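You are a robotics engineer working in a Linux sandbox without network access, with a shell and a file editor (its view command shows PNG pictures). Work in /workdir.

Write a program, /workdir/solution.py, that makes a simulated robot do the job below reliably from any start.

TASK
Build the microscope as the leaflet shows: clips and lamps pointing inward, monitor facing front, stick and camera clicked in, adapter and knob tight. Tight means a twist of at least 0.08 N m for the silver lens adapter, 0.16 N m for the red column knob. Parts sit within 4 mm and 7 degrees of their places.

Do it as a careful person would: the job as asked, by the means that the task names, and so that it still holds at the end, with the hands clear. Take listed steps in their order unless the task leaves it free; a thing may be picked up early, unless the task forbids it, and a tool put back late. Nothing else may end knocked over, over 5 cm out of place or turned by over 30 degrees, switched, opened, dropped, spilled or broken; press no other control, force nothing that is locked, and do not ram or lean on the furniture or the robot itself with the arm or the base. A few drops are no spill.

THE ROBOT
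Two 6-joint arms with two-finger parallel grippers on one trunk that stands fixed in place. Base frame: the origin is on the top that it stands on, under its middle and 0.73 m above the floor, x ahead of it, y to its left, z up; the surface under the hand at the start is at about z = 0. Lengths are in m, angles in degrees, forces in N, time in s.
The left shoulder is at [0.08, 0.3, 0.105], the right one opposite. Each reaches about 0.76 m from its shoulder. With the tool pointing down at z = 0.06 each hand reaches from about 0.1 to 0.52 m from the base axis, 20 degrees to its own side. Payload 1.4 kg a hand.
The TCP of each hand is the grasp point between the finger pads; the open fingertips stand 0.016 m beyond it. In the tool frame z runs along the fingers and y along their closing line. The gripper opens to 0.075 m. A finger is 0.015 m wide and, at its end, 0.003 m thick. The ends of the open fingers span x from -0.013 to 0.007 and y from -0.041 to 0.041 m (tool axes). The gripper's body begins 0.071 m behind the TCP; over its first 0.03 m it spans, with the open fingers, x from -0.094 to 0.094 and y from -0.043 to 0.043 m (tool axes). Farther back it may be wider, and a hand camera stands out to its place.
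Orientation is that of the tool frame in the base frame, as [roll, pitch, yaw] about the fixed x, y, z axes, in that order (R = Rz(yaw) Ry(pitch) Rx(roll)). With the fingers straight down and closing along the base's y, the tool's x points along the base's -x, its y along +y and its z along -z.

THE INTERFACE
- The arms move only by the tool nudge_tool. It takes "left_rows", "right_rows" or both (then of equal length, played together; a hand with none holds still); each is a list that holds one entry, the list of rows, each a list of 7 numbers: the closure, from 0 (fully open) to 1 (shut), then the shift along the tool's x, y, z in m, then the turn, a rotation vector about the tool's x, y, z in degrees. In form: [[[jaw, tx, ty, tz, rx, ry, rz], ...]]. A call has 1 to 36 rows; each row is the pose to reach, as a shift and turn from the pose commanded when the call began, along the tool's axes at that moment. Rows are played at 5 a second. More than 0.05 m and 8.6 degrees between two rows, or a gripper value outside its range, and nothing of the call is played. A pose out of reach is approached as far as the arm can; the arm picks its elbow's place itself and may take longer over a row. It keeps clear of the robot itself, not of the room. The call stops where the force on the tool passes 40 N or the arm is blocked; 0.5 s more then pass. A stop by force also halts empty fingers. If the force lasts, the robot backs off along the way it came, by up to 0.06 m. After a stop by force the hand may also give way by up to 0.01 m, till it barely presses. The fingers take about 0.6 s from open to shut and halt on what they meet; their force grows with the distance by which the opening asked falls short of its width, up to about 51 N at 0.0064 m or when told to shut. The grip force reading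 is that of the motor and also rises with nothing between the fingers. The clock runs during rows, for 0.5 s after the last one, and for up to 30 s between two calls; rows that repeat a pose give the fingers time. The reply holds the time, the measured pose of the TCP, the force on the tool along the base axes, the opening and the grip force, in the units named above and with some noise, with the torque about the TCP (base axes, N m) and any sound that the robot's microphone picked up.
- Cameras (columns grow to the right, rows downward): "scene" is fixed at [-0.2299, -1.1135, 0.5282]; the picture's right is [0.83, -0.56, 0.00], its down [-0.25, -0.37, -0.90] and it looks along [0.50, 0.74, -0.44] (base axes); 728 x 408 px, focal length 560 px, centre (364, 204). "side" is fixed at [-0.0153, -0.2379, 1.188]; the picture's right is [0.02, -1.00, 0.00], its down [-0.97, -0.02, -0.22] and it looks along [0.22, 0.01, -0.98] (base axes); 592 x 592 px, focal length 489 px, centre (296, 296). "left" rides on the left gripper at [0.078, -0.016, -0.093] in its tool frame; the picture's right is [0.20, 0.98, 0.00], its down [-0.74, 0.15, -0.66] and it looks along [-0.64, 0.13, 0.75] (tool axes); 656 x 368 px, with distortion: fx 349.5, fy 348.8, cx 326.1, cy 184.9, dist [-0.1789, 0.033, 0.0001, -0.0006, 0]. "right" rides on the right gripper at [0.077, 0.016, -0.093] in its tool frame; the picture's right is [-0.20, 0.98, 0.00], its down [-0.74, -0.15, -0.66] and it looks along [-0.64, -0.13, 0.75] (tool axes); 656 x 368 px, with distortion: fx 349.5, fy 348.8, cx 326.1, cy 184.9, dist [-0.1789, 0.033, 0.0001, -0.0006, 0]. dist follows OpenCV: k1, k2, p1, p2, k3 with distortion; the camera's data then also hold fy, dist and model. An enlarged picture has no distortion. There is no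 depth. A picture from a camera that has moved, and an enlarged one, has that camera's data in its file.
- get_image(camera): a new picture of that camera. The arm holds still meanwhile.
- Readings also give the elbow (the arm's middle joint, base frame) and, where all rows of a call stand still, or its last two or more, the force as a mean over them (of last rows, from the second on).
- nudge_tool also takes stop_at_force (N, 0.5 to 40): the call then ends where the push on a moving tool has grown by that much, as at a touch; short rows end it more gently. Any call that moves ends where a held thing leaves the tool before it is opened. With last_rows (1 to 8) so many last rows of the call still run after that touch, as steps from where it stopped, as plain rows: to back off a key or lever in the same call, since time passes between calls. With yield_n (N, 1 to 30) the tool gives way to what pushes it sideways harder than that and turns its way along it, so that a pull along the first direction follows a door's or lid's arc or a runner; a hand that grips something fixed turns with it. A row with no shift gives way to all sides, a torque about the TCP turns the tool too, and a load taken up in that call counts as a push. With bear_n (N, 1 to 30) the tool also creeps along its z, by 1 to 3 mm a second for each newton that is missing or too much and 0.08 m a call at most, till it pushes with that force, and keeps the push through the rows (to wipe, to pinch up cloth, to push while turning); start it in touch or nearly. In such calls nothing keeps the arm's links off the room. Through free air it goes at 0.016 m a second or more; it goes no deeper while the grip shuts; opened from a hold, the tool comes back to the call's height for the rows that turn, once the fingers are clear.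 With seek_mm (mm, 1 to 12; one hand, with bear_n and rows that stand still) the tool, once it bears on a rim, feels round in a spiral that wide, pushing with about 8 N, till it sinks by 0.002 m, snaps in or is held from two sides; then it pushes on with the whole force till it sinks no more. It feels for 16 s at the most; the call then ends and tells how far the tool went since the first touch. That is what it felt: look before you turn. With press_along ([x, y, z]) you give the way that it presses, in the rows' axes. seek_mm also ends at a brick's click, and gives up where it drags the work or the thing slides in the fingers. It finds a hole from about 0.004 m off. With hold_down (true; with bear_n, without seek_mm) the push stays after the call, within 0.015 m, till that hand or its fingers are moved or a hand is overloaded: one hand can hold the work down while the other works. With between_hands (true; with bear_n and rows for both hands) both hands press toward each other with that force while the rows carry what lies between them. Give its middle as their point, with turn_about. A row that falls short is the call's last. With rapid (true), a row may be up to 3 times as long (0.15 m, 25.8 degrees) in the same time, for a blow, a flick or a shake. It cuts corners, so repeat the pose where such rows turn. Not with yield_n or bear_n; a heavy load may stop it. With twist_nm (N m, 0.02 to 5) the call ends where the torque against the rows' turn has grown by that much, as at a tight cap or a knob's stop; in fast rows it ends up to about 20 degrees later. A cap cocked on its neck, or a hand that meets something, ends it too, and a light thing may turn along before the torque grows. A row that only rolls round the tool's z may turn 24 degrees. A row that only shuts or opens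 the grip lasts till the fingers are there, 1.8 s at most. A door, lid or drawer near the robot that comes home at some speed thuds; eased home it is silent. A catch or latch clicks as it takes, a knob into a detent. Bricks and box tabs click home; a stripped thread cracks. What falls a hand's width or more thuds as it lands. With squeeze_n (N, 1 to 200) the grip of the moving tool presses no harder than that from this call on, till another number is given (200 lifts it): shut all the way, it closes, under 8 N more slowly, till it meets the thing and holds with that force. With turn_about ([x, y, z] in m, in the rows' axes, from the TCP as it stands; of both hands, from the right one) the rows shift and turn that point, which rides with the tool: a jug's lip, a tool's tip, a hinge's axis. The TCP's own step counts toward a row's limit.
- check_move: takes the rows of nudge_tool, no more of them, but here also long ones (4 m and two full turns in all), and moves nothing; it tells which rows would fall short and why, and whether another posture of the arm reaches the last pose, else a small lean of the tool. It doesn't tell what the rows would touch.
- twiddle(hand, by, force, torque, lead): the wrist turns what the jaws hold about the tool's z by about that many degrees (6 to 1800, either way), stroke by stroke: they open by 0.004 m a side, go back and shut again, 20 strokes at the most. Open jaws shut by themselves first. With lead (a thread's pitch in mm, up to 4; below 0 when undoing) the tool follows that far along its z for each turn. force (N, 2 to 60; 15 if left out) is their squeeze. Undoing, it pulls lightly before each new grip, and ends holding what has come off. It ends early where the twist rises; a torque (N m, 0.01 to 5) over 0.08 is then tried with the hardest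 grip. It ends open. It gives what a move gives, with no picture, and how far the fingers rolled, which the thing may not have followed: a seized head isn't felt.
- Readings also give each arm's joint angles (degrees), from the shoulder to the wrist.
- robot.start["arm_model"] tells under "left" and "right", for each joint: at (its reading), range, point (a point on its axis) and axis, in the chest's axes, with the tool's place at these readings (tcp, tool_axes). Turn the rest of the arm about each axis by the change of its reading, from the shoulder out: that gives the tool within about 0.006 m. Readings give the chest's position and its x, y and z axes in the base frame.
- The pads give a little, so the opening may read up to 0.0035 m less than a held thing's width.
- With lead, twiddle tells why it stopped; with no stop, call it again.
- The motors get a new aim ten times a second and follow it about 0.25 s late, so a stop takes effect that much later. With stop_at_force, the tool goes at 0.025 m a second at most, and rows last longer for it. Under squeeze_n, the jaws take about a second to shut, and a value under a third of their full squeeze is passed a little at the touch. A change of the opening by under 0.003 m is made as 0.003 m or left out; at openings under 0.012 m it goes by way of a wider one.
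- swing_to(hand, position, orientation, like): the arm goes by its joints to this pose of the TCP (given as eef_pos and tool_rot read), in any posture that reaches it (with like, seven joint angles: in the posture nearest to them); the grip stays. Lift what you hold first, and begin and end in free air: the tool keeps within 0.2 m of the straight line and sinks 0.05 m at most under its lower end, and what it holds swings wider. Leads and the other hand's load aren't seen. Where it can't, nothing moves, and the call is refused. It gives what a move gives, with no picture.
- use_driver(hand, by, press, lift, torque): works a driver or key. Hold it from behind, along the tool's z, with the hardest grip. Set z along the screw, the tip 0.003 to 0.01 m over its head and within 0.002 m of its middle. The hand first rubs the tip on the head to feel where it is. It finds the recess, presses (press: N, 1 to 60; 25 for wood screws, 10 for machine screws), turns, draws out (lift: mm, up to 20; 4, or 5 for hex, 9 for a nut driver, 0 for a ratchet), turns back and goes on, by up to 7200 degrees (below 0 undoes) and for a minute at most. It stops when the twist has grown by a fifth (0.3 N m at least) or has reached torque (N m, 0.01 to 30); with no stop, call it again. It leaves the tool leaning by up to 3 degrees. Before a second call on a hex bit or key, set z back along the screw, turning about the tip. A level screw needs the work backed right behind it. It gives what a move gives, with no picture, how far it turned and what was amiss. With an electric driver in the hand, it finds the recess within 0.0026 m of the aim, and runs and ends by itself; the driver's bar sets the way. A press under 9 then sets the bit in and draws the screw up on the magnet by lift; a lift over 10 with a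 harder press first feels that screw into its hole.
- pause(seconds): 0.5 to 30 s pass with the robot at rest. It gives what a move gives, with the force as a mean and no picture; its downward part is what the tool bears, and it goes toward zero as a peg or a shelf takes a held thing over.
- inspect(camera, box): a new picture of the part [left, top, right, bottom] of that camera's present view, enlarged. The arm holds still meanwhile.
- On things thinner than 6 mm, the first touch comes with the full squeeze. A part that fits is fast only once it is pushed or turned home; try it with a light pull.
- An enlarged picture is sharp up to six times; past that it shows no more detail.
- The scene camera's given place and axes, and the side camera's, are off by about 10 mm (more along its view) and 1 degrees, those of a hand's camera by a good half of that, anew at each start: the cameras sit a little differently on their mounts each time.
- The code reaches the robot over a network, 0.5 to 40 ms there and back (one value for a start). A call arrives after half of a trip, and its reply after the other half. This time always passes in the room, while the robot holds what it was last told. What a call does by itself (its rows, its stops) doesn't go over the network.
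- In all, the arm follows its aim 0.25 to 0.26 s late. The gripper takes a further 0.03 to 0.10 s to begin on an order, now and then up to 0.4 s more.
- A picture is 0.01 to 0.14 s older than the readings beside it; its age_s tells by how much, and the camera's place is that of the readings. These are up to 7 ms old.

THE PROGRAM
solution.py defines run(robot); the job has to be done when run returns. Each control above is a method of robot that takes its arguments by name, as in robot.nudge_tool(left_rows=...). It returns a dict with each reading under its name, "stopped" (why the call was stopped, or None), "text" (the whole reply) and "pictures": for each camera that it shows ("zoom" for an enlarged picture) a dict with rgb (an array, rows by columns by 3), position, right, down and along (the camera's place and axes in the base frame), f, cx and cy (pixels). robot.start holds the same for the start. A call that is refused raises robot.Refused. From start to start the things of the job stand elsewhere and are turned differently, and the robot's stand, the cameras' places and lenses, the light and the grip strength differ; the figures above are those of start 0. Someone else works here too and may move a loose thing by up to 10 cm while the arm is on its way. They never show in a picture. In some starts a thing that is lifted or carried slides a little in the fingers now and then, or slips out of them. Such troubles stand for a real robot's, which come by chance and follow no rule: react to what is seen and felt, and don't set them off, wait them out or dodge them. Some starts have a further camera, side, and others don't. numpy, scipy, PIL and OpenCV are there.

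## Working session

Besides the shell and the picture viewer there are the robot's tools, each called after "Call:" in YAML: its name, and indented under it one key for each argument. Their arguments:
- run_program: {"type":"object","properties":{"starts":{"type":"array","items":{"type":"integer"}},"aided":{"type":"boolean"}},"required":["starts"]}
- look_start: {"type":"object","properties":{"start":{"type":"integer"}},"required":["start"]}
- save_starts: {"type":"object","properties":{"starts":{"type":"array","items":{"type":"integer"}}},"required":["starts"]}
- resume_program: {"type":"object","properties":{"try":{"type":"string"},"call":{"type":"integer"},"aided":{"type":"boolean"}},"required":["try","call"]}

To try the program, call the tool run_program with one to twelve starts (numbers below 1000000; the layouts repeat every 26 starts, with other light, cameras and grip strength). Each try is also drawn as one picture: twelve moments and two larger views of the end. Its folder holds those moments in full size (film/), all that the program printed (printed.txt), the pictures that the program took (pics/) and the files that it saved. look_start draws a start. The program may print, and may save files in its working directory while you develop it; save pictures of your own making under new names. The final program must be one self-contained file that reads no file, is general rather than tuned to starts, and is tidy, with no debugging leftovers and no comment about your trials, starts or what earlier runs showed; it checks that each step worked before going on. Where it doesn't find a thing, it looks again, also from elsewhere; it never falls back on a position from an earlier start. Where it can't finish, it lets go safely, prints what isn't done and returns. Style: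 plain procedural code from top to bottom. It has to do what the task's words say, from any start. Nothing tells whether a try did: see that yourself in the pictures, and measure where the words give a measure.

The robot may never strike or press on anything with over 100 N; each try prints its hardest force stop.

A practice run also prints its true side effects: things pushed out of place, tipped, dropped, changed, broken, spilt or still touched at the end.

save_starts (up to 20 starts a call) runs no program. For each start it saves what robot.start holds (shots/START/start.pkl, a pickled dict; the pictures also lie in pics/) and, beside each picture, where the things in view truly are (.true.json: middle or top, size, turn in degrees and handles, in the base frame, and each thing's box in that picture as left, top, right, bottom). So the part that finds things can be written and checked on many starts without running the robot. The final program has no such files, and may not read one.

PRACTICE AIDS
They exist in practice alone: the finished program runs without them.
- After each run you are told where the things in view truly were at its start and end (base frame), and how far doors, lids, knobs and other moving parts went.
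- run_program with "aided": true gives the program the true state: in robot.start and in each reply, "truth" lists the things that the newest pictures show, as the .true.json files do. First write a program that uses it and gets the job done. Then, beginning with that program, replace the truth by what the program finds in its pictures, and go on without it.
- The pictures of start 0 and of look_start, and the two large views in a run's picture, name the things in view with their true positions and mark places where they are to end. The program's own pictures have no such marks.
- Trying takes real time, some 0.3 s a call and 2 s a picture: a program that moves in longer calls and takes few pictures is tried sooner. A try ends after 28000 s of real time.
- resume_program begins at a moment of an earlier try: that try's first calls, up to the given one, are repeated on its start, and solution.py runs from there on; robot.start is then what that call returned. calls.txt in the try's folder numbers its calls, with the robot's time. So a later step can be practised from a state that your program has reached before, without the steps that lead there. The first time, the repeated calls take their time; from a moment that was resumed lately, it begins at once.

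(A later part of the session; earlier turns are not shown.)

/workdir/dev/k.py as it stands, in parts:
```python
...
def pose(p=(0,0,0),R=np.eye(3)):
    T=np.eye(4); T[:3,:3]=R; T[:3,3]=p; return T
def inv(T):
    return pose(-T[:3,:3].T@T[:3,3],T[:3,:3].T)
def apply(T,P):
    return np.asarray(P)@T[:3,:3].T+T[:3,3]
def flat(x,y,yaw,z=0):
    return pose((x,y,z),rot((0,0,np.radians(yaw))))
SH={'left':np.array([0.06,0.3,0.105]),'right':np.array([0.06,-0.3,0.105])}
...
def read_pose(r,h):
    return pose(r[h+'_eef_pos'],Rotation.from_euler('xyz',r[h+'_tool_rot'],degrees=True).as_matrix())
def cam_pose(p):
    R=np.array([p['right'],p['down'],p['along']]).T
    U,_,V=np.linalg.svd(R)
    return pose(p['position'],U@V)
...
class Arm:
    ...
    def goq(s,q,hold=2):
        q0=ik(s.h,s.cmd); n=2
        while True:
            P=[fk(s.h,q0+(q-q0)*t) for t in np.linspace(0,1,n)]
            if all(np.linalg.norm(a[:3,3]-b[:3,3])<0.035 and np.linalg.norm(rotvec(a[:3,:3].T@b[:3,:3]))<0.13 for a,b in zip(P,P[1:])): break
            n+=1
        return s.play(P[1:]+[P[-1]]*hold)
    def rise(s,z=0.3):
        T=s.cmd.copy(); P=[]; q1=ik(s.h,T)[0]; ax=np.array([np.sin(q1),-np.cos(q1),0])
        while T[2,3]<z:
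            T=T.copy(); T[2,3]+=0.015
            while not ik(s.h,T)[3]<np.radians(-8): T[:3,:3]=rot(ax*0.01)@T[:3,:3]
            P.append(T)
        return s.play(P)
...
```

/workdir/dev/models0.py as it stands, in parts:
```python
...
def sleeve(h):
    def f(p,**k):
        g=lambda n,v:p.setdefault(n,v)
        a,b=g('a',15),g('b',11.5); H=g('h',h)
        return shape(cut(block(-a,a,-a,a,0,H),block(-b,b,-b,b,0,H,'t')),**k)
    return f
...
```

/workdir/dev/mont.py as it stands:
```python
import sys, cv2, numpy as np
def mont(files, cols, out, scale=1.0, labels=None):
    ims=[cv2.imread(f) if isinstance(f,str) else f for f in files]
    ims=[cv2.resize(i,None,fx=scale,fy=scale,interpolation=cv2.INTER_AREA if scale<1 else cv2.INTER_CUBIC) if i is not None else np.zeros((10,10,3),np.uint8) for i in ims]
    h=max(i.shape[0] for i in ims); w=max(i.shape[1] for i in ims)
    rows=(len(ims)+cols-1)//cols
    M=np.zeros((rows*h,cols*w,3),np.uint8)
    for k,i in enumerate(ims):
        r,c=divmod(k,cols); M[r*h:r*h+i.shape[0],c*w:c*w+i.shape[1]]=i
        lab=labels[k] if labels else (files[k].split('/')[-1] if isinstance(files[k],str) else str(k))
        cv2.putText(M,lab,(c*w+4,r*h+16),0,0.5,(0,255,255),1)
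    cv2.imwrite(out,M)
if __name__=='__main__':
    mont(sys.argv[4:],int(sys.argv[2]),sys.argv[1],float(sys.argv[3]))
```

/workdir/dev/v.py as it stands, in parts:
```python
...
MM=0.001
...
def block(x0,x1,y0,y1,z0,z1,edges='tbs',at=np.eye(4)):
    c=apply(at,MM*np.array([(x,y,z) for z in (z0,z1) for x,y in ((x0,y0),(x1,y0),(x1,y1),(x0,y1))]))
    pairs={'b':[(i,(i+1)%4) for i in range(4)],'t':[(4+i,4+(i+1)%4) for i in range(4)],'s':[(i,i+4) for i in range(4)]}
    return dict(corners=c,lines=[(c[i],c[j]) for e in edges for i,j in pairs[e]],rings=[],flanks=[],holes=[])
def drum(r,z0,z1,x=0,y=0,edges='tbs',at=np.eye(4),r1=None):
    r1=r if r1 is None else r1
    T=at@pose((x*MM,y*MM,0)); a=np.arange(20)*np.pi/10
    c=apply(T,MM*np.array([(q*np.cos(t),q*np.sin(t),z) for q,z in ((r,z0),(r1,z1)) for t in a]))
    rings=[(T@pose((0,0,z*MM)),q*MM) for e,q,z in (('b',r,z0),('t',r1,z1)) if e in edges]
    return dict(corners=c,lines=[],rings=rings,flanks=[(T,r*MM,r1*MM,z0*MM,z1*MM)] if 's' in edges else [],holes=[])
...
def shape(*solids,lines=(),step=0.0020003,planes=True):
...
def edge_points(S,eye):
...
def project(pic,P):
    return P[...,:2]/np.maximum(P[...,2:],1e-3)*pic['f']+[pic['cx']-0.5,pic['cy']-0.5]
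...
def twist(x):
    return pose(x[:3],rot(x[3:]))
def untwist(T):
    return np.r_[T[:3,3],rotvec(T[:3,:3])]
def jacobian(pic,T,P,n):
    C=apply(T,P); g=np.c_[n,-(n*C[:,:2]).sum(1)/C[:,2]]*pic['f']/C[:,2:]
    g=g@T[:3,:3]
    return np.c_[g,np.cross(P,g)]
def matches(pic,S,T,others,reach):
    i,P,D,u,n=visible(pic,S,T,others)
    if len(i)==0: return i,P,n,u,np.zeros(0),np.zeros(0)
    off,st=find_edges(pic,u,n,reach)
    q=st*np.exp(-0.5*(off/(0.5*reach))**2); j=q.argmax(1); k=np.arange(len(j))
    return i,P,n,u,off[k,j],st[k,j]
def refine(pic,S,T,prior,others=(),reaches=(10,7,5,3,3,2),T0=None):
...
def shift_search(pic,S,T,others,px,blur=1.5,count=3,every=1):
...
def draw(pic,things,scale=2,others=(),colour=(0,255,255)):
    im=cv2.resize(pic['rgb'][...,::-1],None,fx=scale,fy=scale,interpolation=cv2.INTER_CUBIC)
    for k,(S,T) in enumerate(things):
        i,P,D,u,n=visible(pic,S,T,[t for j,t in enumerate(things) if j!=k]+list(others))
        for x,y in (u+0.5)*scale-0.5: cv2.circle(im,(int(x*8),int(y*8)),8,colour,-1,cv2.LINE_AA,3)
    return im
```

View /workdir/tmp/a.png

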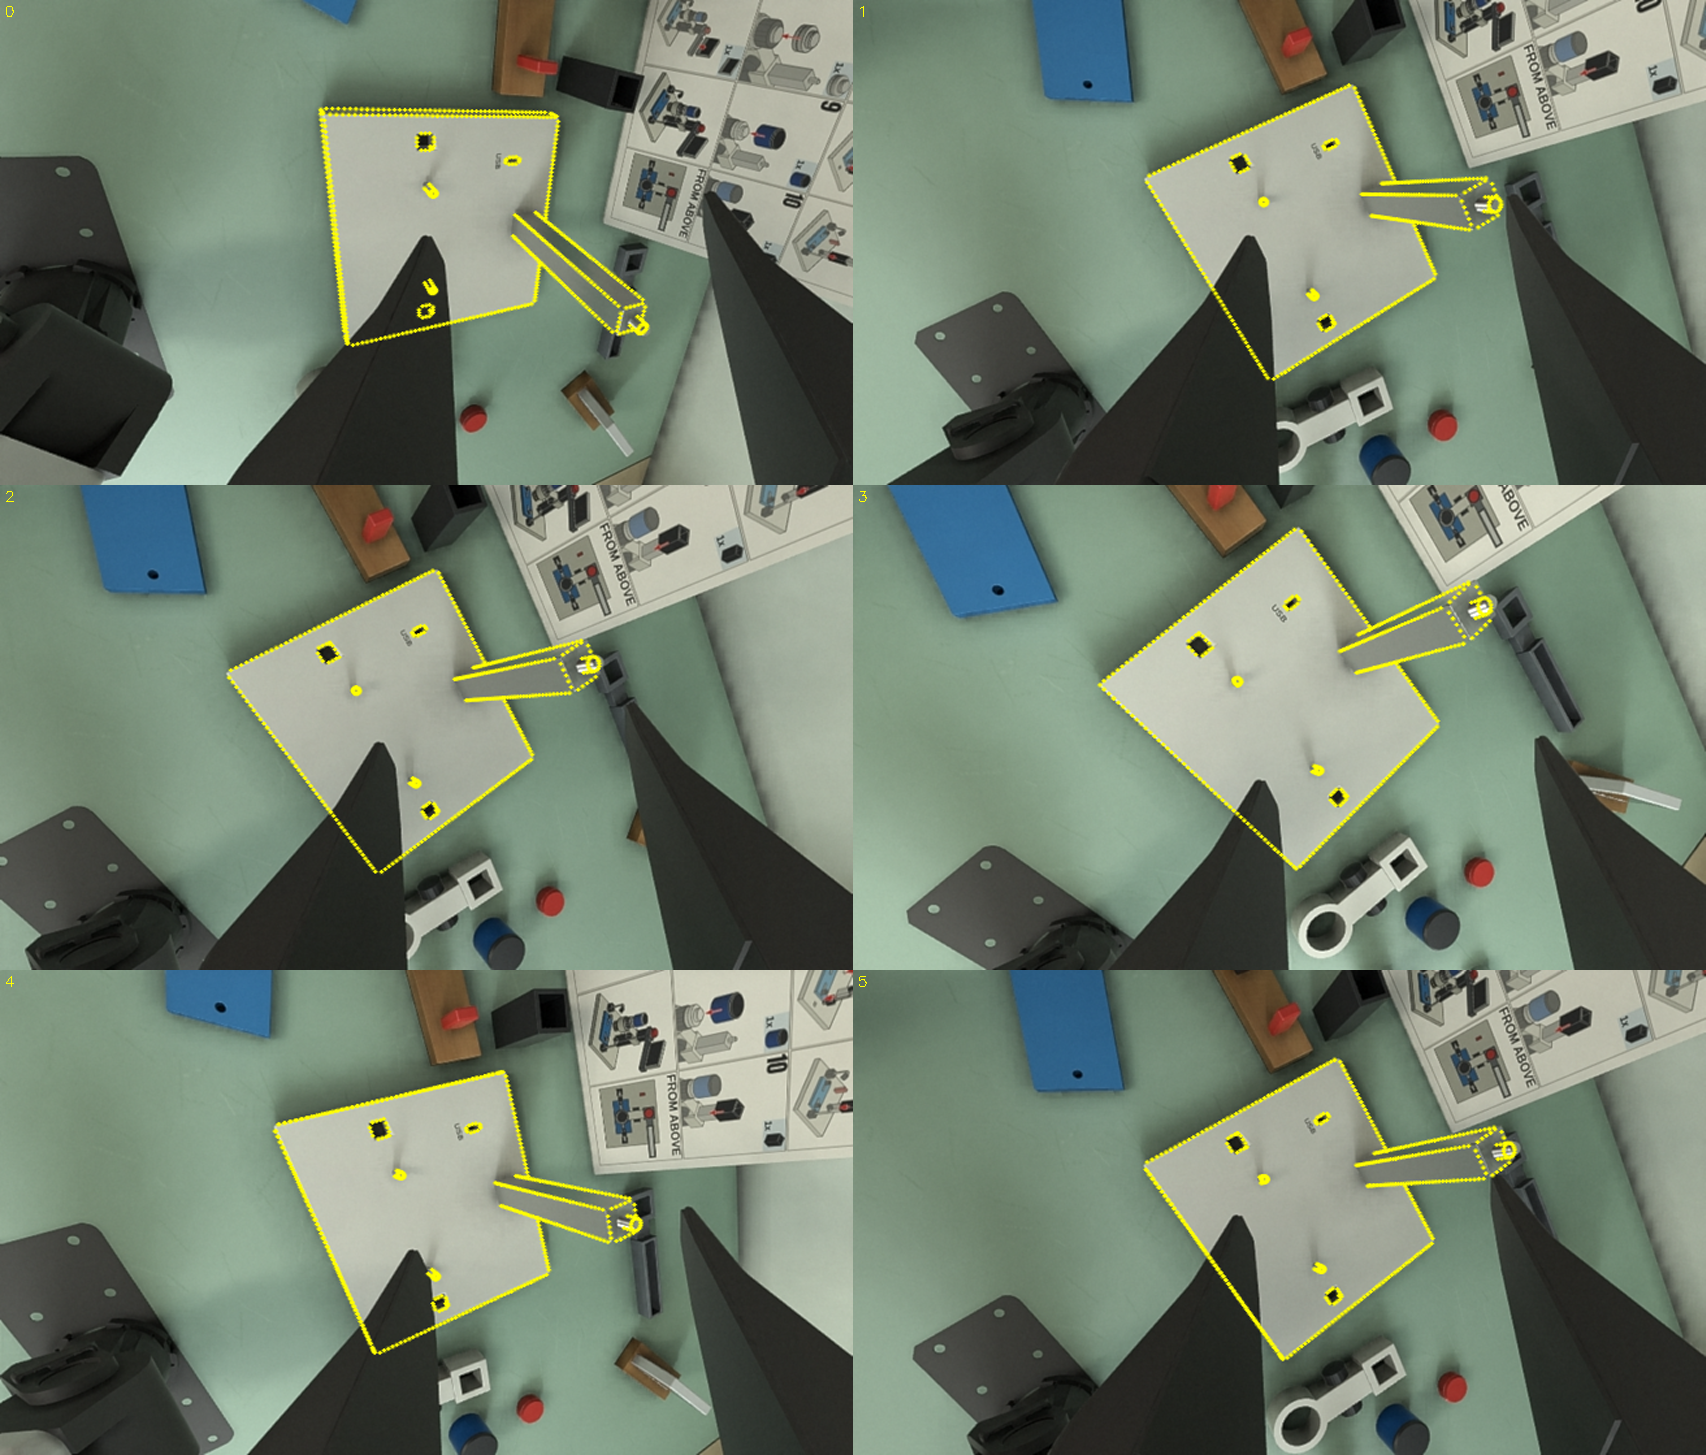

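```bash
cd /workdir; cat > solution.py <<'EOF'
import sys, pickle
sys.path.insert(0,'/workdir/dev')
from k import *
def zoom(robot,cam,P,rad,log,name,r):
    pic=robot.start['pictures'][cam]; H,W=pic['rgb'].shape[:2]
    p=apply(inv(cam_pose(pic)),P); u,v=p[:2]/p[2]*pic['f']+[pic['cx'],pic['cy']]; w=max(H/12,pic['f']*rad/p[2])
    if not(0<u<W and 0<v<H): return
    box=[max(0,u-w*W/H),max(0,v-w),min(W,u+w*W/H),min(H,v+w)]
    z=robot.inspect(camera=cam,box=[int(b) for b in box])['pictures']['zoom']
    log.append(dict(name=name,pic=z,cam=cam,r={k:v for k,v in r.items() if k not in('pictures','truth')}))
def run(robot):
    log=[]; things={}
    for t in robot.start['truth']: things[t['name']+('2' if t['name'] in things else '')]=t
    A={h:Arm(robot,h) for h in SH}
    for a in A.values(): a.rise(0.3)
    for n,t in things.items():
        if 'dock' not in n and 'divider' not in n:
            for cam in ('scene','side'): zoom(robot,cam,np.array(t['centre']),max(t['size'])*0.55+0.005,log,n,robot.start)
    if robot.start['pictures']['scene']['position'][1]>-0.8 and robot.start['pictures']['scene']['position'][1]<0:
        a=A['right']
        for q,jaw in (([20,0,-20,-20,0,0],0),([20,0,-20,-20,0,90],0),([20,0,-20,-20,0,-90],0),([20,0,-20,-20,0,-90],1),([20,0,-20,-20,60,0],1),([20,0,-10,-70,0,0],0)):
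            a.jaw=jaw; r=a.goq(np.radians(q),6); T=read_pose(r,'right')
            for cam in ('scene','side'): zoom(robot,cam,apply(T,(-0.03,0,-0.1)),0.17,log,'gripper',r)
    pickle.dump((log,things),open('log.pkl','wb'))
EOF
```

```text
(no output)
```

Call:
run_program:
  starts: [1,2,21,20]
  aided: true

```text
start 1: the program ran to its end; ended at 31 s after 50 calls; force stops 0; side effects: none; picture: runs/007_start1/film.png
truly, at the start (base frame, m): blue stage plate middle [0.196, 0.399, 0.005], turned -76.0 degrees; stage clip middle [0.095, 0.445, 0.007], turned -80.0 degrees; spot lamp middle [0.302, 0.516, 0.051], turned 13.0 degrees; stage clip middle [0.144, 0.508, 0.007], turned -120.0 degrees; spot lamp middle [0.316, 0.458, 0.051], turned 14.0 degrees; long column sleeve middle [0.414, 0.306, 0.039], turned -112.0 degrees; short column sleeve middle [0.405, 0.449, 0.023], turned -61.0 degrees; focus arm middle [0.199, -0.021, 0.014], turned -91.0 degrees; zoom lens middle [0.189, -0.095, 0.046], turned -69.0 degrees; grey monitor bracket middle [0.375, -0.023, 0.011], turned -77.0 degrees; small monitor middle [0.498, -0.21, 0.045], turned -100.0 degrees; red memory stick middle [0.319, 0.399, 0.031], turned -76.0 degrees; silver lens adapter middle [0.292, -0.229, 0.012], turned -86.0 degrees; blue camera middle [0.282, -0.113, 0.021], turned -89.0 degrees; red column knob middle [0.206, -0.177, 0.009], turned -111.0 degrees; black divider middle [0.219, 0.652, 0.036], turned 0.0 degrees
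truly, at the end (base frame, m): blue stage plate middle [0.196, 0.399, 0.005], turned -76.0 degrees; stage clip middle [0.095, 0.445, 0.007], turned -80.0 degrees; spot lamp middle [0.302, 0.516, 0.051], turned 13.0 degrees; stage clip middle [0.144, 0.508, 0.007], turned -120.0 degrees; spot lamp middle [0.316, 0.458, 0.051], turned 14.0 degrees; long column sleeve middle [0.414, 0.306, 0.039], turned -112.0 degrees; short column sleeve middle [0.405, 0.449, 0.023], turned -61.0 degrees; focus arm middle [0.199, -0.021, 0.014], turned -91.0 degrees; zoom lens middle [0.189, -0.095, 0.046], turned -69.0 degrees; grey monitor bracket middle [0.375, -0.023, 0.011], turned -77.0 degrees; small monitor middle [0.498, -0.21, 0.045], turned -100.0 degrees; red memory stick middle [0.319, 0.399, 0.031], turned -76.0 degrees; silver lens adapter middle [0.292, -0.229, 0.012], turned -86.0 degrees; blue camera middle [0.282, -0.113, 0.021], turned -89.0 degrees; red column knob middle [0.206, -0.177, 0.009], turned -111.0 degrees; black divider middle [0.219, 0.652, 0.036], turned 0.0 degrees

start 2: the program ran to its end; ended at 7 s after 32 calls; force stops 0; side effects: none; picture: runs/007_start2/film.png
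truly, at the start (base frame, m): blue stage plate middle [0.182, -0.127, 0.005], turned -90.0 degrees; stage clip middle [0.115, -0.055, 0.007], turned -82.0 degrees; spot lamp middle [0.294, -0.023, 0.051], turned -2.0 degrees; stage clip middle [0.202, -0.034, 0.007], turned -123.0 degrees; spot lamp middle [0.291, -0.083, 0.051], turned -2.0 degrees; long column sleeve middle [0.357, -0.131, 0.039], turned -86.0 degrees; short column sleeve middle [0.367, -0.076, 0.023], turned -105.0 degrees; focus arm middle [0.271, -0.511, 0.014], turned -95.0 degrees; zoom lens middle [0.112, -0.507, 0.046], turned -72.0 degrees; grey monitor bracket middle [0.4, -0.582, 0.011], turned -73.0 degrees; small monitor middle [0.5, -0.585, 0.045], turned -99.0 degrees; red memory stick middle [0.279, -0.14, 0.031], turned -92.0 degrees; silver lens adapter middle [0.093, -0.664, 0.012], turned -102.0 degrees; blue camera middle [0.211, -0.594, 0.021], turned -76.0 degrees; red column knob middle [0.282, -0.717, 0.009], turned -73.0 degrees; white dock middle [0.36, 0.295, 0.026], turned -90.0 degrees
truly, at the end (base frame, m): blue stage plate middle [0.182, -0.127, 0.005], turned -90.0 degrees; stage clip middle [0.115, -0.055, 0.007], turned -82.0 degrees; spot lamp middle [0.294, -0.023, 0.051], turned -2.0 degrees; stage clip middle [0.202, -0.034, 0.007], turned -123.0 degrees; spot lamp middle [0.291, -0.083, 0.051], turned -2.0 degrees; long column sleeve middle [0.357, -0.131, 0.039], turned -86.0 degrees; short column sleeve middle [0.367, -0.076, 0.023], turned -105.0 degrees; focus arm middle [0.271, -0.511, 0.014], turned -95.0 degrees; zoom lens middle [0.112, -0.507, 0.046], turned -72.0 degrees; grey monitor bracket middle [0.4, -0.582, 0.011], turned -73.0 degrees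; small monitor middle [0.5, -0.585, 0.045], turned -99.0 degrees; red memory stick middle [0.279, -0.14, 0.031], turned -92.0 degrees; silver lens adapter middle [0.093, -0.664, 0.012], turned -102.0 degrees; blue camera middle [0.211, -0.594, 0.021], turned -76.0 degrees; red column knob middle [0.282, -0.717, 0.009], turned -73.0 degrees; white dock middle [0.36, 0.295, 0.026], turned -90.0 degrees

start 21: the program ran to its end; ended at 6 s after 32 calls; force stops 0; side effects: none; picture: runs/007_start21/film.png
truly, at the start (base frame, m): blue stage plate middle [0.164, 0.024, 0.005], turned -89.0 degrees; stage clip middle [0.269, 0.124, 0.007], turned -108.0 degrees; spot lamp middle [0.39, 0.235, 0.051], turned -15.0 degrees; stage clip middle [0.276, 0.236, 0.007], turned -69.0 degrees; spot lamp middle [0.375, 0.177, 0.051], turned -15.0 degrees; long column sleeve middle [0.451, 0.062, 0.039], turned -125.0 degrees; short column sleeve middle [0.45, 0.16, 0.023], turned -96.0 degrees; focus arm middle [0.253, -0.237, 0.014], turned -81.0 degrees; zoom lens middle [0.165, -0.325, 0.046], turned -126.0 degrees; grey monitor bracket middle [0.508, -0.238, 0.011], turned -65.0 degrees; small monitor middle [0.409, -0.451, 0.045], turned -87.0 degrees; red memory stick middle [0.35, 0.124, 0.031], turned -105.0 degrees; silver lens adapter middle [0.244, -0.37, 0.012], turned -128.0 degrees; blue camera middle [0.378, -0.315, 0.021], turned -115.0 degrees; red column knob middle [0.309, -0.447, 0.009], turned -112.0 degrees; black divider middle [0.397, 0.402, 0.036], turned 0.0 degrees
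truly, at the end (base frame, m): blue stage plate middle [0.164, 0.024, 0.005], turned -89.0 degrees; stage clip middle [0.269, 0.124, 0.007], turned -108.0 degrees; spot lamp middle [0.39, 0.235, 0.051], turned -15.0 degrees; stage clip middle [0.276, 0.236, 0.007], turned -69.0 degrees; spot lamp middle [0.375, 0.177, 0.051], turned -15.0 degrees; long column sleeve middle [0.451, 0.062, 0.039], turned -125.0 degrees; short column sleeve middle [0.45, 0.16, 0.023], turned -96.0 degrees; focus arm middle [0.253, -0.237, 0.014], turned -81.0 degrees; zoom lens middle [0.165, -0.325, 0.046], turned -126.0 degrees; grey monitor bracket middle [0.508, -0.238, 0.011], turned -65.0 degrees; small monitor middle [0.409, -0.451, 0.045], turned -87.0 degrees; red memory stick middle [0.35, 0.124, 0.031], turned -105.0 degrees; silver lens adapter middle [0.244, -0.37, 0.012], turned -128.0 degrees; blue camera middle [0.378, -0.315, 0.021], turned -115.0 degrees; red column knob middle [0.309, -0.447, 0.009], turned -112.0 degrees; black divider middle [0.397, 0.402, 0.036], turned 0.0 degrees

start 20: the program ran to its end; ended at 6 s after 32 calls; force stops 0; side effects: none; picture: runs/007_start20/film.png
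truly, at the start (base frame, m): blue stage plate middle [0.222, 0.127, 0.005], turned -63.0 degrees; stage clip middle [0.202, 0.25, 0.007], turned -125.0 degrees; spot lamp middle [0.342, 0.242, 0.051], turned 5.0 degrees; stage clip middle [0.396, 0.116, 0.007], turned -90.0 degrees; spot lamp middle [0.347, 0.183, 0.051], turned 5.0 degrees; long column sleeve middle [0.455, 0.085, 0.039], turned -73.0 degrees; short column sleeve middle [0.445, 0.152, 0.023], turned -62.0 degrees; focus arm middle [0.273, -0.249, 0.014], turned -109.0 degrees; zoom lens middle [0.197, -0.34, 0.046], turned -78.0 degrees; grey monitor bracket middle [0.406, -0.3, 0.011], turned -96.0 degrees; small monitor middle [0.574, -0.4, 0.045], turned -80.0 degrees; red memory stick middle [0.341, 0.124, 0.031], turned -85.0 degrees; silver lens adapter middle [0.257, -0.417, 0.012], turned -109.0 degrees; blue camera middle [0.262, -0.336, 0.021], turned -92.0 degrees; red column knob middle [0.377, -0.452, 0.009], turned -64.0 degrees; black divider middle [0.397, 0.402, 0.036], turned 0.0 degrees
truly, at the end (base frame, m): blue stage plate middle [0.222, 0.127, 0.005], turned -63.0 degrees; stage clip middle [0.202, 0.25, 0.007], turned -125.0 degrees; spot lamp middle [0.342, 0.242, 0.051], turned 5.0 degrees; stage clip middle [0.396, 0.116, 0.007], turned -90.0 degrees; spot lamp middle [0.347, 0.183, 0.051], turned 5.0 degrees; long column sleeve middle [0.455, 0.085, 0.039], turned -73.0 degrees; short column sleeve middle [0.445, 0.152, 0.023], turned -62.0 degrees; focus arm middle [0.273, -0.249, 0.014], turned -109.0 degrees; zoom lens middle [0.197, -0.34, 0.046], turned -78.0 degrees; grey monitor bracket middle [0.406, -0.3, 0.011], turned -96.0 degrees; small monitor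 middle [0.574, -0.4, 0.045], turned -80.0 degrees; red memory stick middle [0.341, 0.124, 0.031], turned -85.0 degrees; silver lens adapter middle [0.257, -0.417, 0.012], turned -109.0 degrees; blue camera middle [0.262, -0.336, 0.021], turned -92.0 degrees; red column knob middle [0.377, -0.452, 0.009], turned -64.0 degrees; black divider middle [0.397, 0.402, 0.036], turned 0.0 degrees
```

```bash
cd /workdir; ls runs; python3 - <<'EOF'
import sys,pickle,cv2,glob
sys.path.insert(0,'dev')
from mont import mont
log,th=pickle.load(open(glob.glob('runs/*_start1/log.pkl')[-1],'rb'))
g=[(i,l) for i,l in enumerate(log) if l['name']=='gripper' and l['cam']=='scene']
mont([l['pic']['rgb'][...,::-1] for i,l in g],2,'tmp/a.png',1,[str(i) for i,l in g])
ims=[];labs=[]
for s,names in ((1,('focus','zoom','grey','silver','camera','knob','monitor')),(2,('plate','clip','lamp','stick'))):
  log,th=pickle.load(open(glob.glob(f'runs/*_start{s}/log.pkl')[-1],'rb'))
  for i,l in enumerate(log):
    if l['cam']=='scene' and any(n in l['name'] for n in names): ims.append(l['pic']['rgb'][...,::-1]); labs.append(f'{s} {i}')
mont(ims,3,'tmp/b.png',0.8,labs)
EOF
```

```text
003_start5
004_start5
005_start5
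006_start5
007_start1
007_start2
007_start20
007_start21
```

View /workdir/tmp/a.png

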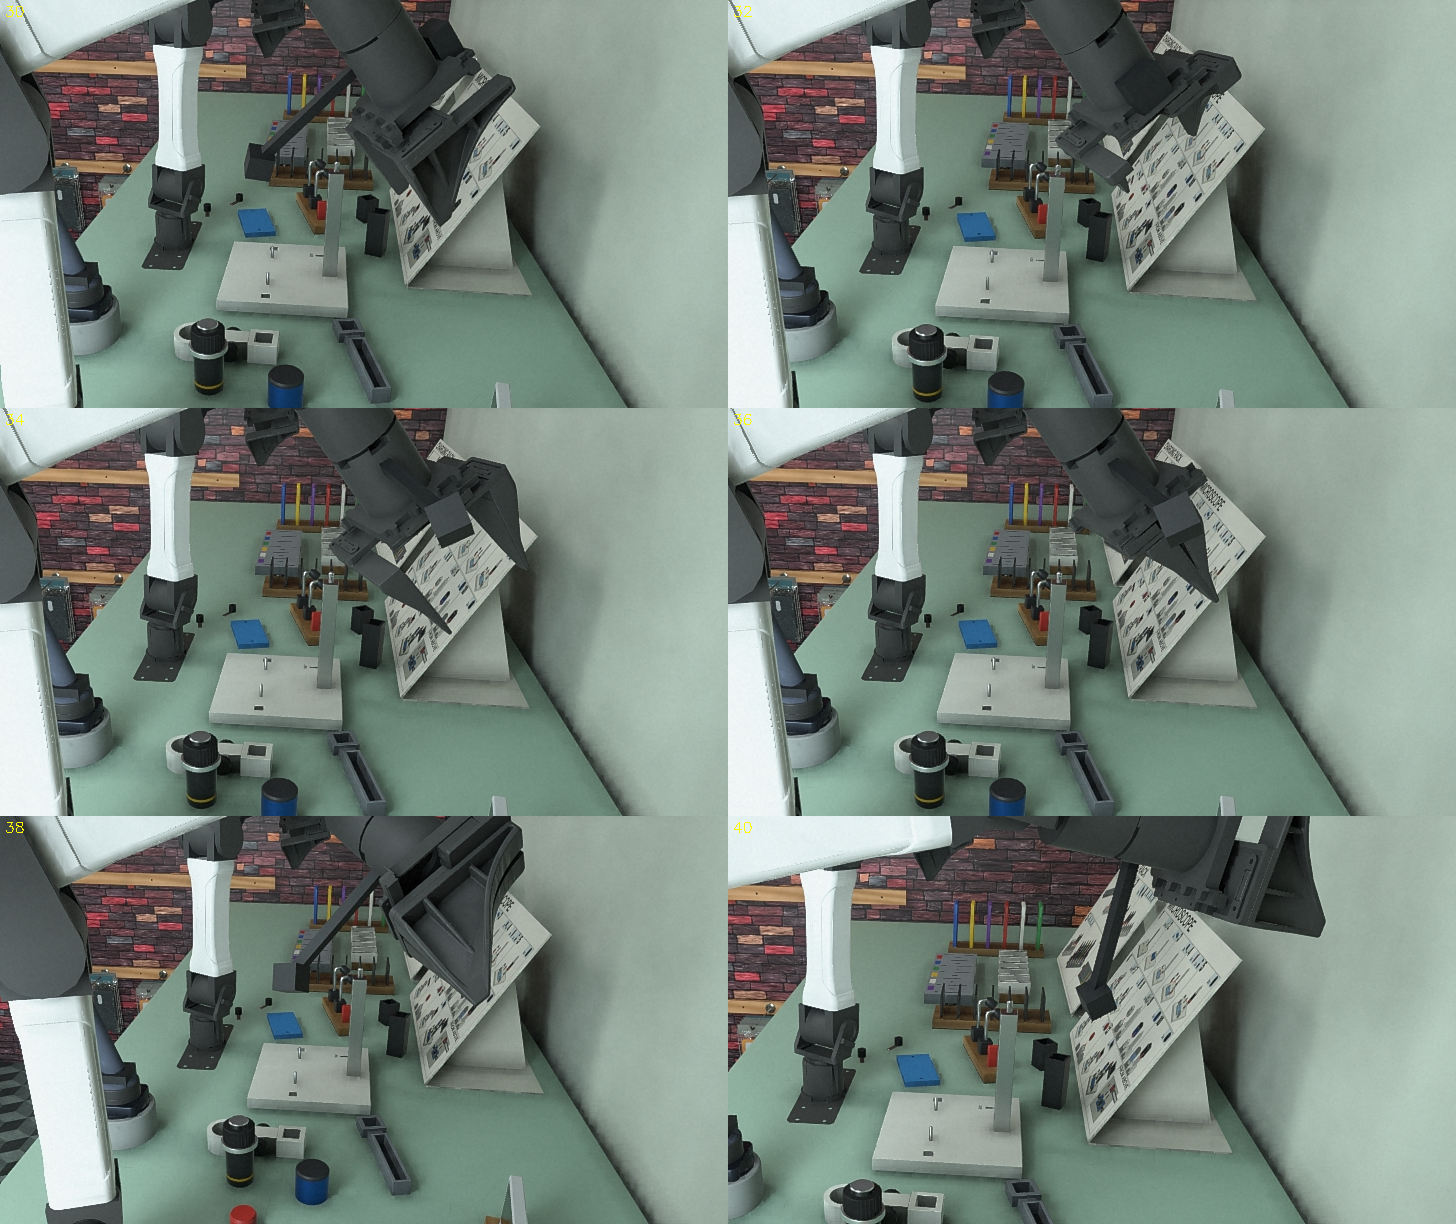

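View /workdir/tmp/b.png

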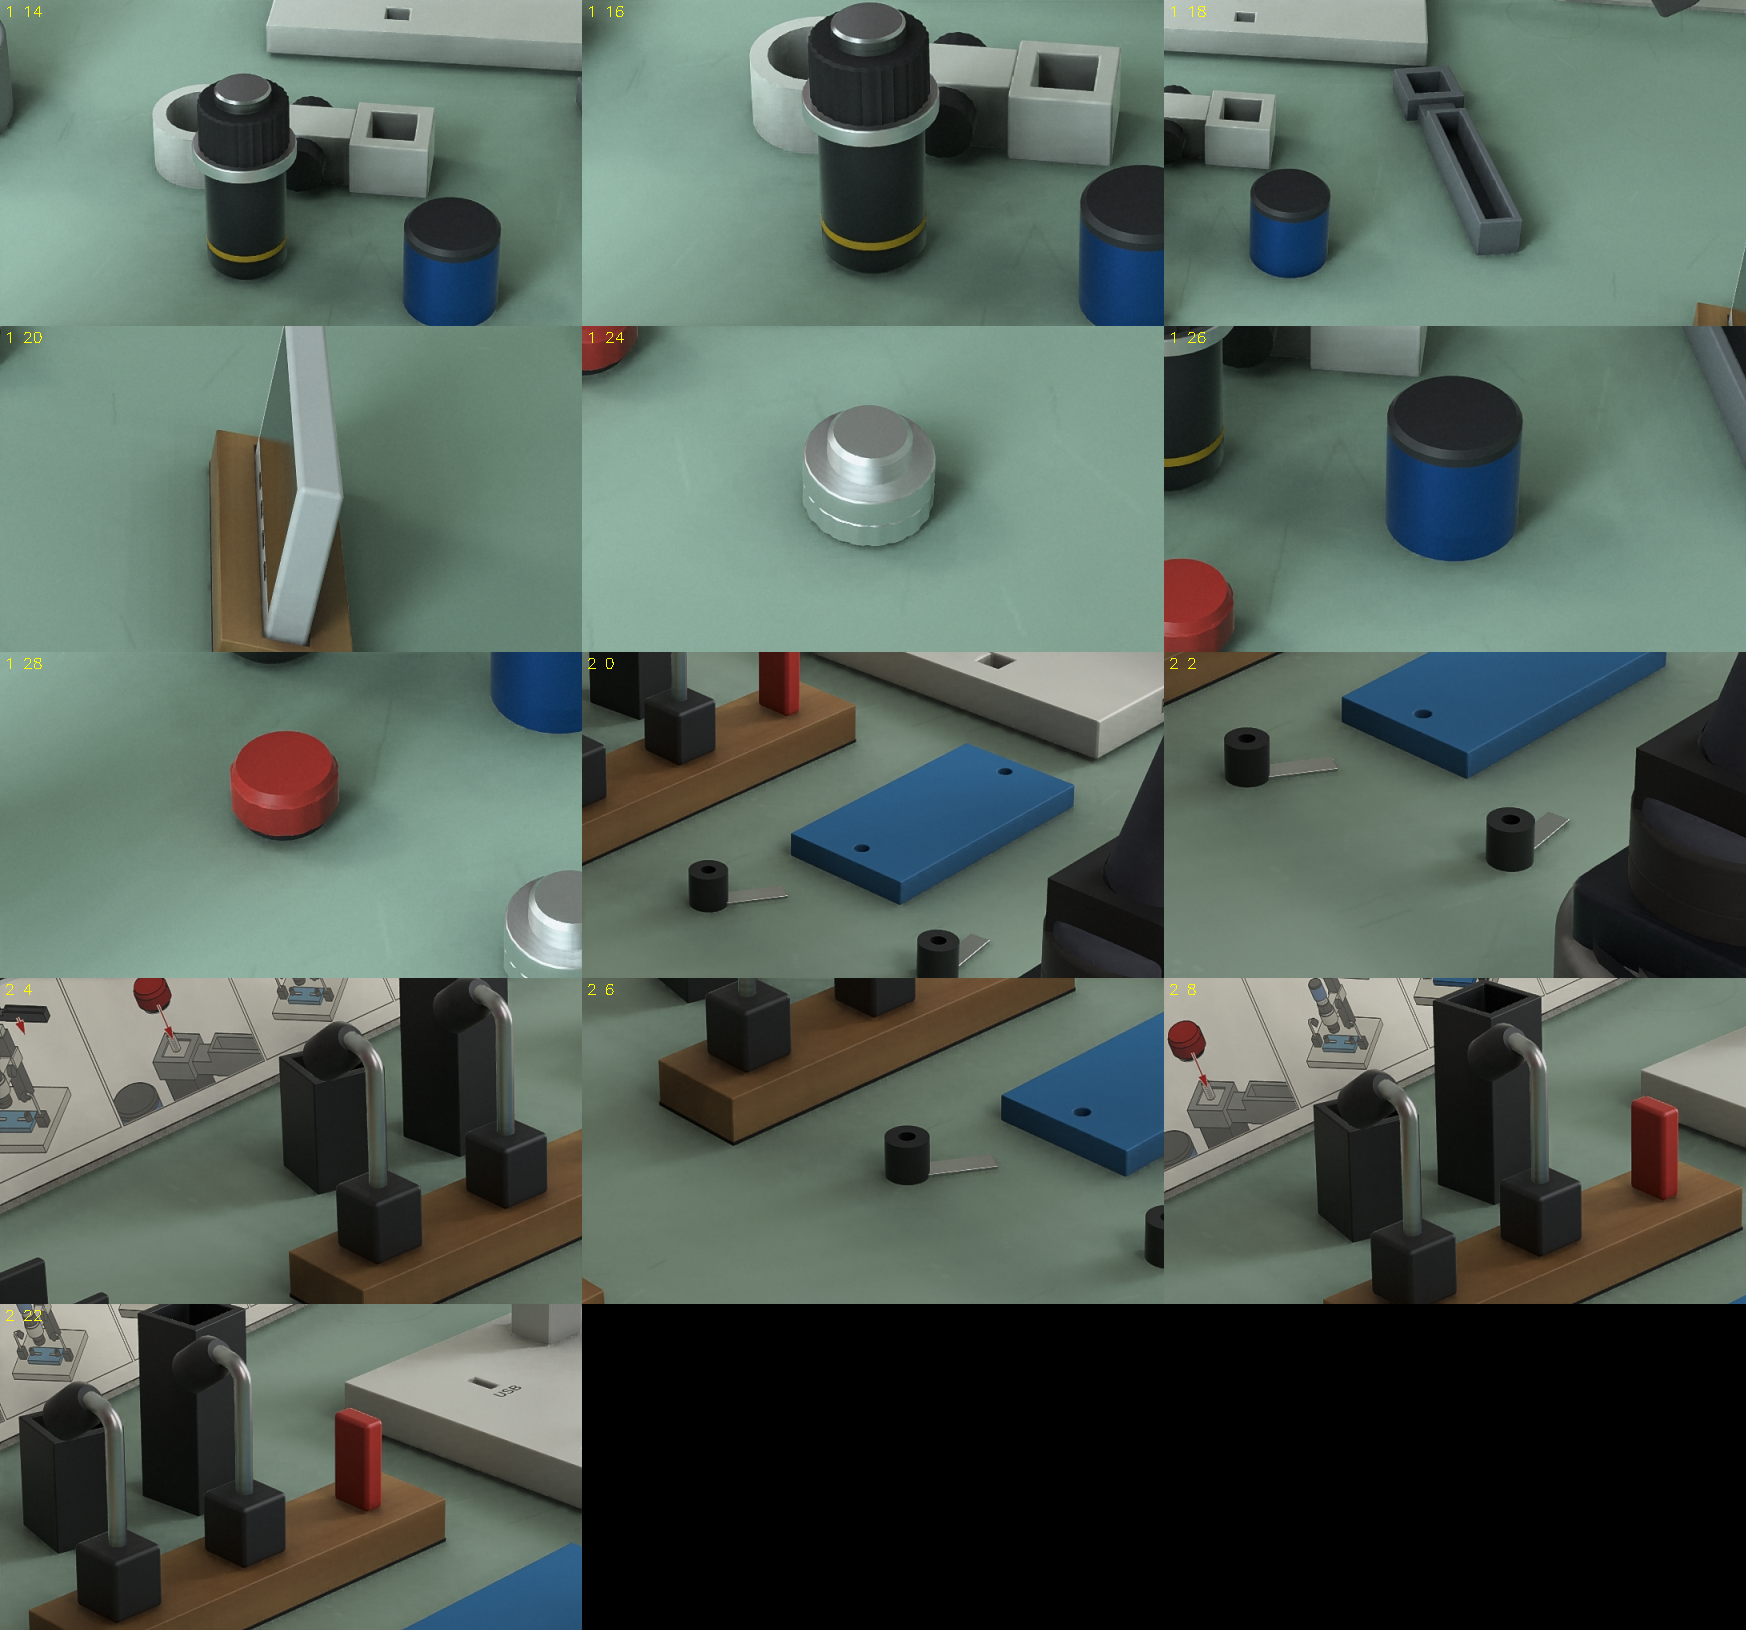

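```bash
cd /workdir/dev; cat >> models0.py <<'EOF'
def lamp(p,**k):
    g=lambda n,v:p.setdefault(n,v)
    a,h=g('a',10.7),g('h',20); H=pose((g('hx',22)*MM,0,g('hz',66)*MM),rot((0,g('ha',2.2),0)))
    return shape(block(-a,a,-a,a,0,h),drum(g('r',3),h,g('sz',62),edges='s'),drum(g('hr',8.5),-g('h0',6),g('h1',8),at=H,edges='ts'),**k)
def stick(p,**k):
    g=lambda n,v:p.setdefault(n,v)
    a,b=g('a',8.8),g('b',4.3)
    return shape(block(-a,a,-b,b,0,g('h',36)),**k)
def holder(p,**k):
    g=lambda n,v:p.setdefault(n,v)
    return shape(block(-g('a',20),p['a'],-g('b',85),p['b'],g('z0',1),g('h',18)),**k)
def lens(p,**k):
    g=lambda n,v:p.setdefault(n,v)
    r,R,K=g('r',17.5),g('R',23),g('K',20); c0,c1,k1=g('c0',52),g('c1',57),g('k1',83)
    return shape(drum(g('r0',15),0,g('z0',3),edges='b',r1=r),drum(r,p['z0'],c0,edges='s'),drum(r,g('y0',10),g('y1',13),edges='tb'),drum(R,c0,c1),drum(K,c1,k1),drum(g('sr',12),k1,g('s1',90.5),edges='tb'),drum(p['sr'],p['s1'],g('h',92),edges='t',r1=g('tr',10.8)),**k)
def adapter(p,**k):
    g=lambda n,v:p.setdefault(n,v)
    return shape(drum(g('R',17.8),0,g('z1',15)),drum(g('r',11.5),p['z1'],g('z2',22),edges='s'),drum(p['r'],p['z2'],g('h',24),edges='t',r1=g('tr',10)),**k)
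def camera(p,**k):
    g=lambda n,v:p.setdefault(n,v)
    return shape(drum(g('R',21),0,g('z1',36)),drum(p['R'],p['z1'],g('z2',39),edges='ts'),drum(p['R'],p['z2'],g('h',41),edges='t',r1=g('tr',19)),**k)
def knob(p,**k):
    g=lambda n,v:p.setdefault(n,v)
    return shape(drum(g('r',13),0,g('z0',4),edges='b'),drum(g('R',15.7),p['z0'],g('z1',14.5)),drum(p['R'],p['z1'],g('h',18),edges='t',r1=g('tr',14)),**k)
def monitor(p,**k):
    g=lambda n,v:p.setdefault(n,v)
    a,b,h=g('a',6.8),g('b',49.8),g('h',80); w,z0,z1=g('w',46),g('z0',22),g('z1',76); x=-7
    c=[(x,-w,z0),(x,w,z0),(x,w,z1),(x,-w,z1)]
    return shape(block(-a,a,-b,b,g('zb',14),h,'ts'),lines=[(c[i],c[i-1]) for i in range(4)],**k)
def stand(p,**k):
    g=lambda n,v:p.setdefault(n,v)
    return shape(block(-g('a',18),p['a'],-g('b',56),p['b'],g('z0',1),g('h',19)),**k)
EOF
cat > t2.py <<'EOF'
import pickle,time,sys,glob
from models0 import *
from mont import mont
def P(t,dyaw,off=(0,0,0),z=0): return flat(t['centre'][0],t['centre'][1],t['yaw']+dyaw,z)@pose(np.array(off)*MM)
spec=dict(plate=(plate,'blue stage plate',0,(0,0,0),0,dict(a=55)),clip=(clip,'stage clip',0,(-11.5,0,0),0,dict(R=7.5)),
 long=(sleeve(78),'long column sleeve',0,(0,0,0),0,dict(a=15)),short=(sleeve(46),'short column sleeve',0,(0,0,0),0,dict(a=15)),
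 arm=(arm,'focus arm',90,(50,0,0),0,dict(R=25,h=28)),bracket=(bracket,'grey monitor bracket',0,(-64.5,0,0),0,dict(a=18,x1=147)),
 lamp=(lamp,'spot lamp',0,(-10.5,0,0),0.018,dict(a=10.8)),stick=(stick,'red memory stick',90,(0,0,0),0.018,dict(a=8.8)),holder=(holder,'red memory stick',90,(0,60,0),0,dict(b=85,z0=1)),
 lens=(lens,'zoom lens',0,(0,0,0),0,dict(R=23,h=92)),adapter=(adapter,'silver lens adapter',0,(0,0,0),0,dict(R=17.8,h=24)),camera=(camera,'blue camera',0,(0,0,0),0,dict(R=21,h=41)),knob=(knob,'red column knob',0,(0,0,0),0,dict(R=15.7,h=18)),
 monitor=(monitor,'small monitor',90,(0,0,0),0.005,dict(b=49.8,zb=14,h=80)),stand=(stand,'small monitor',90,(0,0,0),0,dict(b=56,z0=1)))
def acquire(pic,S,T0,px,sig):
    best=None; prior=np.diag(1/np.array(sig)**2)
    for dx,dy,mid in shift_search(pic,S,T0,(),px,2.5,4):
        T=pose((dx*mid[2],dy*mid[2],0))@T0
        T,sc,H=refine(pic,S,T,prior,reaches=(10,7,5,3,3))
        if best is None or sc>best[1]: best=(T,sc)
    return best
def bundle(fn,p,fixed,obs,sig,step,its=(5,4,3,3,2,2,2)):
    fn(p); free=[k for k in p if k not in fixed]; prior=np.diag(1/np.array(sig)**2); p0=dict(p)
    for reach in its:
        S=fn(p,step=step); Ss=[fn({**p,k:p[k]+1e-4},step=step,planes=False) for k in free]
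        for _ in range(2):
          A=np.eye(len(free))/3**2; b=np.array([(p0[k]-p[k])/9 for k in free])
          if _: S=fn(p,step=step); Ss=[fn({**p,k:p[k]+1e-4},step=step,planes=False) for k in free]
          for o in obs:
            o['T'],o['sc'],H=refine(o['pic'],S,o['T'],prior,reaches=(reach,),T0=o['T0'])
            pic,T=o['pic'],o['T']; i,Q,n,u,off,st=matches(pic,S,T,(),reach)
            if len(i)<8: continue
            J=jacobian(pic,T,Q,n); eye=inv(T)[:3,3]
            G=np.array([(J[:,:3]*(edge_points(s,eye)[0][i]-Q)).sum(1)/1e-4 for s in Ss]).T
            w=st/(1+(off/(0.3*reach))**2)**2
            Hpp=J.T@(J*w[:,None])+prior; Hpg=J.T@(G*w[:,None]); K=np.linalg.solve(Hpp,Hpg)
            A+=G.T@(G*w[:,None])-Hpg.T@K; b+=G.T@(w*off)-K.T@(J.T@(w*off)-prior@untwist(inv(o['T0'])@T))
          d=np.linalg.solve(A,b)
          for k,x in zip(free,d): p[k]+=x
    sd=np.sqrt(np.diag(np.linalg.inv(A)))
    print('  ',' '.join(f'{k}={p[k]:.2f}({s:.2f})' for k,s in zip(free,sd)),fixed)
    return fn(p,step=step)
if __name__=='__main__':
  logs=[pickle.load(open(f,'rb')) for f in sorted(glob.glob('/workdir/runs/00[67]*/log.pkl'))]
  for key in sys.argv[1:]:
    fn,name,dyaw,off,z,fixed=spec[key]; p=dict(fixed); S=fn(p,step=0.0010003); obs=[]; sig=[.01,.01,.01,.03,.03,.05]
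    for log,th in logs:
        for l in log:
            if l['name'].rstrip('2')==name:
                pic=l['pic']; T0=inv(cam_pose(pic))@P(th[l['name']],dyaw,off,z)
                if 'hand' in l: T0=inv(twist(np.r_[np.array([-14,-4,8])*MM,np.radians([-1.5,1,0])]))@T0
                T,sc=acquire(pic,S,T0,int(min(150,0.03*pic['f']/T0[2,3])),sig)
                obs.append(dict(pic=pic,T=T,T0=pose(T[:3,3],T0[:3,:3]),sc=sc))
    print(key,np.array([o['sc'] for o in obs]).round(2)); m=np.median([o['sc'] for o in obs]); obs=[o for o in obs if o['sc']>0.65*m]
    S=bundle(fn,p,fixed,obs,sig,0.0010003); print('  ',np.array([o['sc'] for o in obs]).round(2))
    ims=[]
    for o in sorted(obs,key=lambda o:-o['pic']['f']/o['T'][2,3])[:3]:
        im=draw(o['pic'],[(S,o['T'])],2); u=project(o['pic'],apply(o['T'],S['P']))*2; a=np.maximum(u.min(0)-30,0).astype(int); b=(u.max(0)+30).astype(int)
        im=im[a[1]:b[1],a[0]:b[0]]; ims.append(cv2.resize(im,None,fx=380/max(im.shape),fy=380/max(im.shape),interpolation=cv2.INTER_AREA))
    mont(ims,3,f'/workdir/tmp/fit_{key}.png')
EOF
time python3 t2.py plate clip long short arm bracket lamp stick holder lens adapter camera knob monitor stand; cd ../tmp;  python3 ../dev/mont.py a.png 2 0.8 fit_{clip,arm,bracket,lamp,holder,lens,adapter,camera,knob,monitor,stand,stick}.png
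```

```text
plate [0.58 0.7  0.57 0.68 0.48 0.67 0.72 0.04 0.38 0.62 0.74]
   b=27.80(0.02) t=9.55(0.04) h=45.03(0.05) r=2.90(0.03) {'a': 55}
   [0.58 0.72 0.6  0.7  0.49 0.74 0.76 0.64 0.74]
clip [0.6  0.6  0.64 0.85 0.52 0.76 0.19 0.79 0.66 0.7  0.67 0.66 0.79 0.36 0.5  0.81 0.71 0.77 0.65]
   h=14.11(0.06) r=2.85(0.02) L=29.90(0.10) w=3.96(0.03) t=1.16(0.09) {'R': 7.5}
   [0.62 0.62 0.68 0.87 0.54 0.79 0.83 0.69 0.76 0.68 0.73 0.82 0.49 0.84 0.74 0.79 0.69]
long [0.74 0.6  0.72 0.69 0.73 0.65 0.74 0.74 0.67 0.56 0.78]
   b=11.42(0.02) h=78.48(0.09) {'a': 15}
   [0.75 0.6  0.73 0.67 0.74 0.67 0.75 0.77 0.68 0.55 0.79]
short [0.63 0.71 0.68 0.63 0.76 0.51 0.71 0.62 0.67 0.3  0.84]
   b=11.41(0.02) h=46.20(0.08) {'a': 15}
   [0.65 0.72 0.68 0.64 0.77 0.51 0.72 0.63 0.67 0.84]
arm [0.62 0.56 0.54 0.39 0.55 0.25 0.52 0.52 0.38 0.38 0.46]
   a=18.78(0.02) b=11.44(0.02) d=92.79(0.06) w=12.86(0.02) bt=27.46(0.03) kx=-42.73(0.04) bb=0.53(0.07) r=18.28(0.02) kr=11.78(0.03) ky=24.05(0.03) kz=14.14(0.05) {'R': 25, 'h': 28}
   [0.69 0.71 0.65 0.49 0.7  0.75 0.67 0.63 0.58 0.69]
bracket [0.47 0.46 0.46 0.43 0.43 0.49 0.42 0.26 0.45 0.5  0.42]
   b=11.45(0.02) h=15.49(0.06) x0=39.31(0.05) w=11.88(0.02) H=21.51(0.06) s0=42.44(0.06) s1=144.04(0.07) sw=7.45(0.01) nw=10.44(0.05) nh=12.25(0.10) {'a': 18, 'x1': 147}
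   [0.6  0.54 0.57 0.54 0.59 0.54 0.64 0.62 0.6  0.6 ]
lamp [0.47 0.42 0.53 0.6  0.62 0.49 0.45 0.41 0.39 0.46 0.43 0.45 0.51 0.56 0.46 0.17 0.43 0.04 0.48 0.4  0.43 0.49]
   h=22.71(0.10) hx=21.92(1.66) hz=68.09(1.33) ha=2.24(0.01) r=3.18(0.01) sz=62.00(3.00) hr=8.48(0.02) h0=6.00(3.00) h1=6.63(2.12) {'a': 10.8}
   [0.59 0.45 0.65 0.68 0.72 0.58 0.57 0.59 0.44 0.59 0.57 0.56 0.57 0.63 0.44 0.5  0.54 0.5  0.37 0.55]
stick [0.43 0.23 0.54 0.41 0.44 0.57 0.62 0.45 0.31 0.53 0.5 ]
   b=4.45(0.03) h=35.70(0.22) {'a': 8.8}
   [0.43 0.54 0.42 0.43 0.61 0.68 0.44 0.31 0.55 0.56]
holder [0.6  0.59 0.7  0.47 0.64 0.58 0.7  0.63 0.05 0.68 0.68]
   a=20.00(0.07) h=18.04(0.09) {'b': 85, 'z0': 1}
   [0.61 0.59 0.7  0.47 0.64 0.58 0.7  0.62 0.68 0.68]
lens [0.45 0.44 0.48 0.37 0.41 0.31 0.42 0.37 0.35 0.33 0.45]
   r=17.89(0.03) K=19.95(0.02) c0=52.60(0.09) c1=57.28(0.07) k1=83.89(0.07) r0=17.28(0.10) z0=3.00(3.00) y0=9.64(0.11) y1=13.07(0.10) sr=12.28(0.02) s1=90.80(0.06) tr=11.27(0.03) {'R': 23, 'h': 92}
   [0.46 0.47 0.47 0.38 0.47 0.33 0.47 0.43 0.47 0.37 0.52]
adapter [0.48 0.46 0.45 0.51 0.52 0.44 0.46 0.24 0.52 0.48 0.52]
   z1=15.25(0.04) r=11.53(0.05) z2=22.00(3.00) tr=9.94(0.02) {'R': 17.8, 'h': 24}
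   [0.5  0.47 0.45 0.52 0.52 0.45 0.48 0.54 0.48 0.54]
camera [0.7  0.57 0.56 0.67 0.54 0.12 0.64 0.65 0.69 0.67 0.59]
   z1=35.96(0.04) z2=38.93(0.03) tr=19.02(0.02) {'R': 21, 'h': 41}
   [0.7  0.58 0.56 0.68 0.54 0.64 0.65 0.69 0.68 0.59]
knob [0.58 0.55 0.53 0.61 0.57 0.13 0.66 0.73 0.58 0.6  0.65]
   r=12.93(0.05) z0=4.38(0.05) z1=14.27(0.04) tr=13.90(0.02) {'R': 15.7, 'h': 18}
   [0.63 0.59 0.58 0.68 0.58 0.69 0.79 0.65 0.69 0.69]
monitor [0.61 0.61 0.7  0.54 0.59 0.51 0.54 0.06 0.51 0.46 0.52]
   a=6.20(0.03) w=45.97(0.03) z0=21.14(0.14) z1=76.21(0.04) {'b': 49.8, 'zb': 14, 'h': 80}
   [0.74 0.76 0.79 0.43 0.67 0.56 0.66 0.61 0.6  0.48]
stand [0.5  0.56 0.39 0.46 0.49 0.4  0.58 0.03 0.52 0.54 0.56]
   a=18.00(0.05) h=19.26(0.09) {'b': 56, 'z0': 1}
   [0.5  0.57 0.39 0.46 0.49 0.41 0.58 0.52 0.54 0.56]
real	0m39.465s
user	0m36.278s
sys	0m2.889s
```

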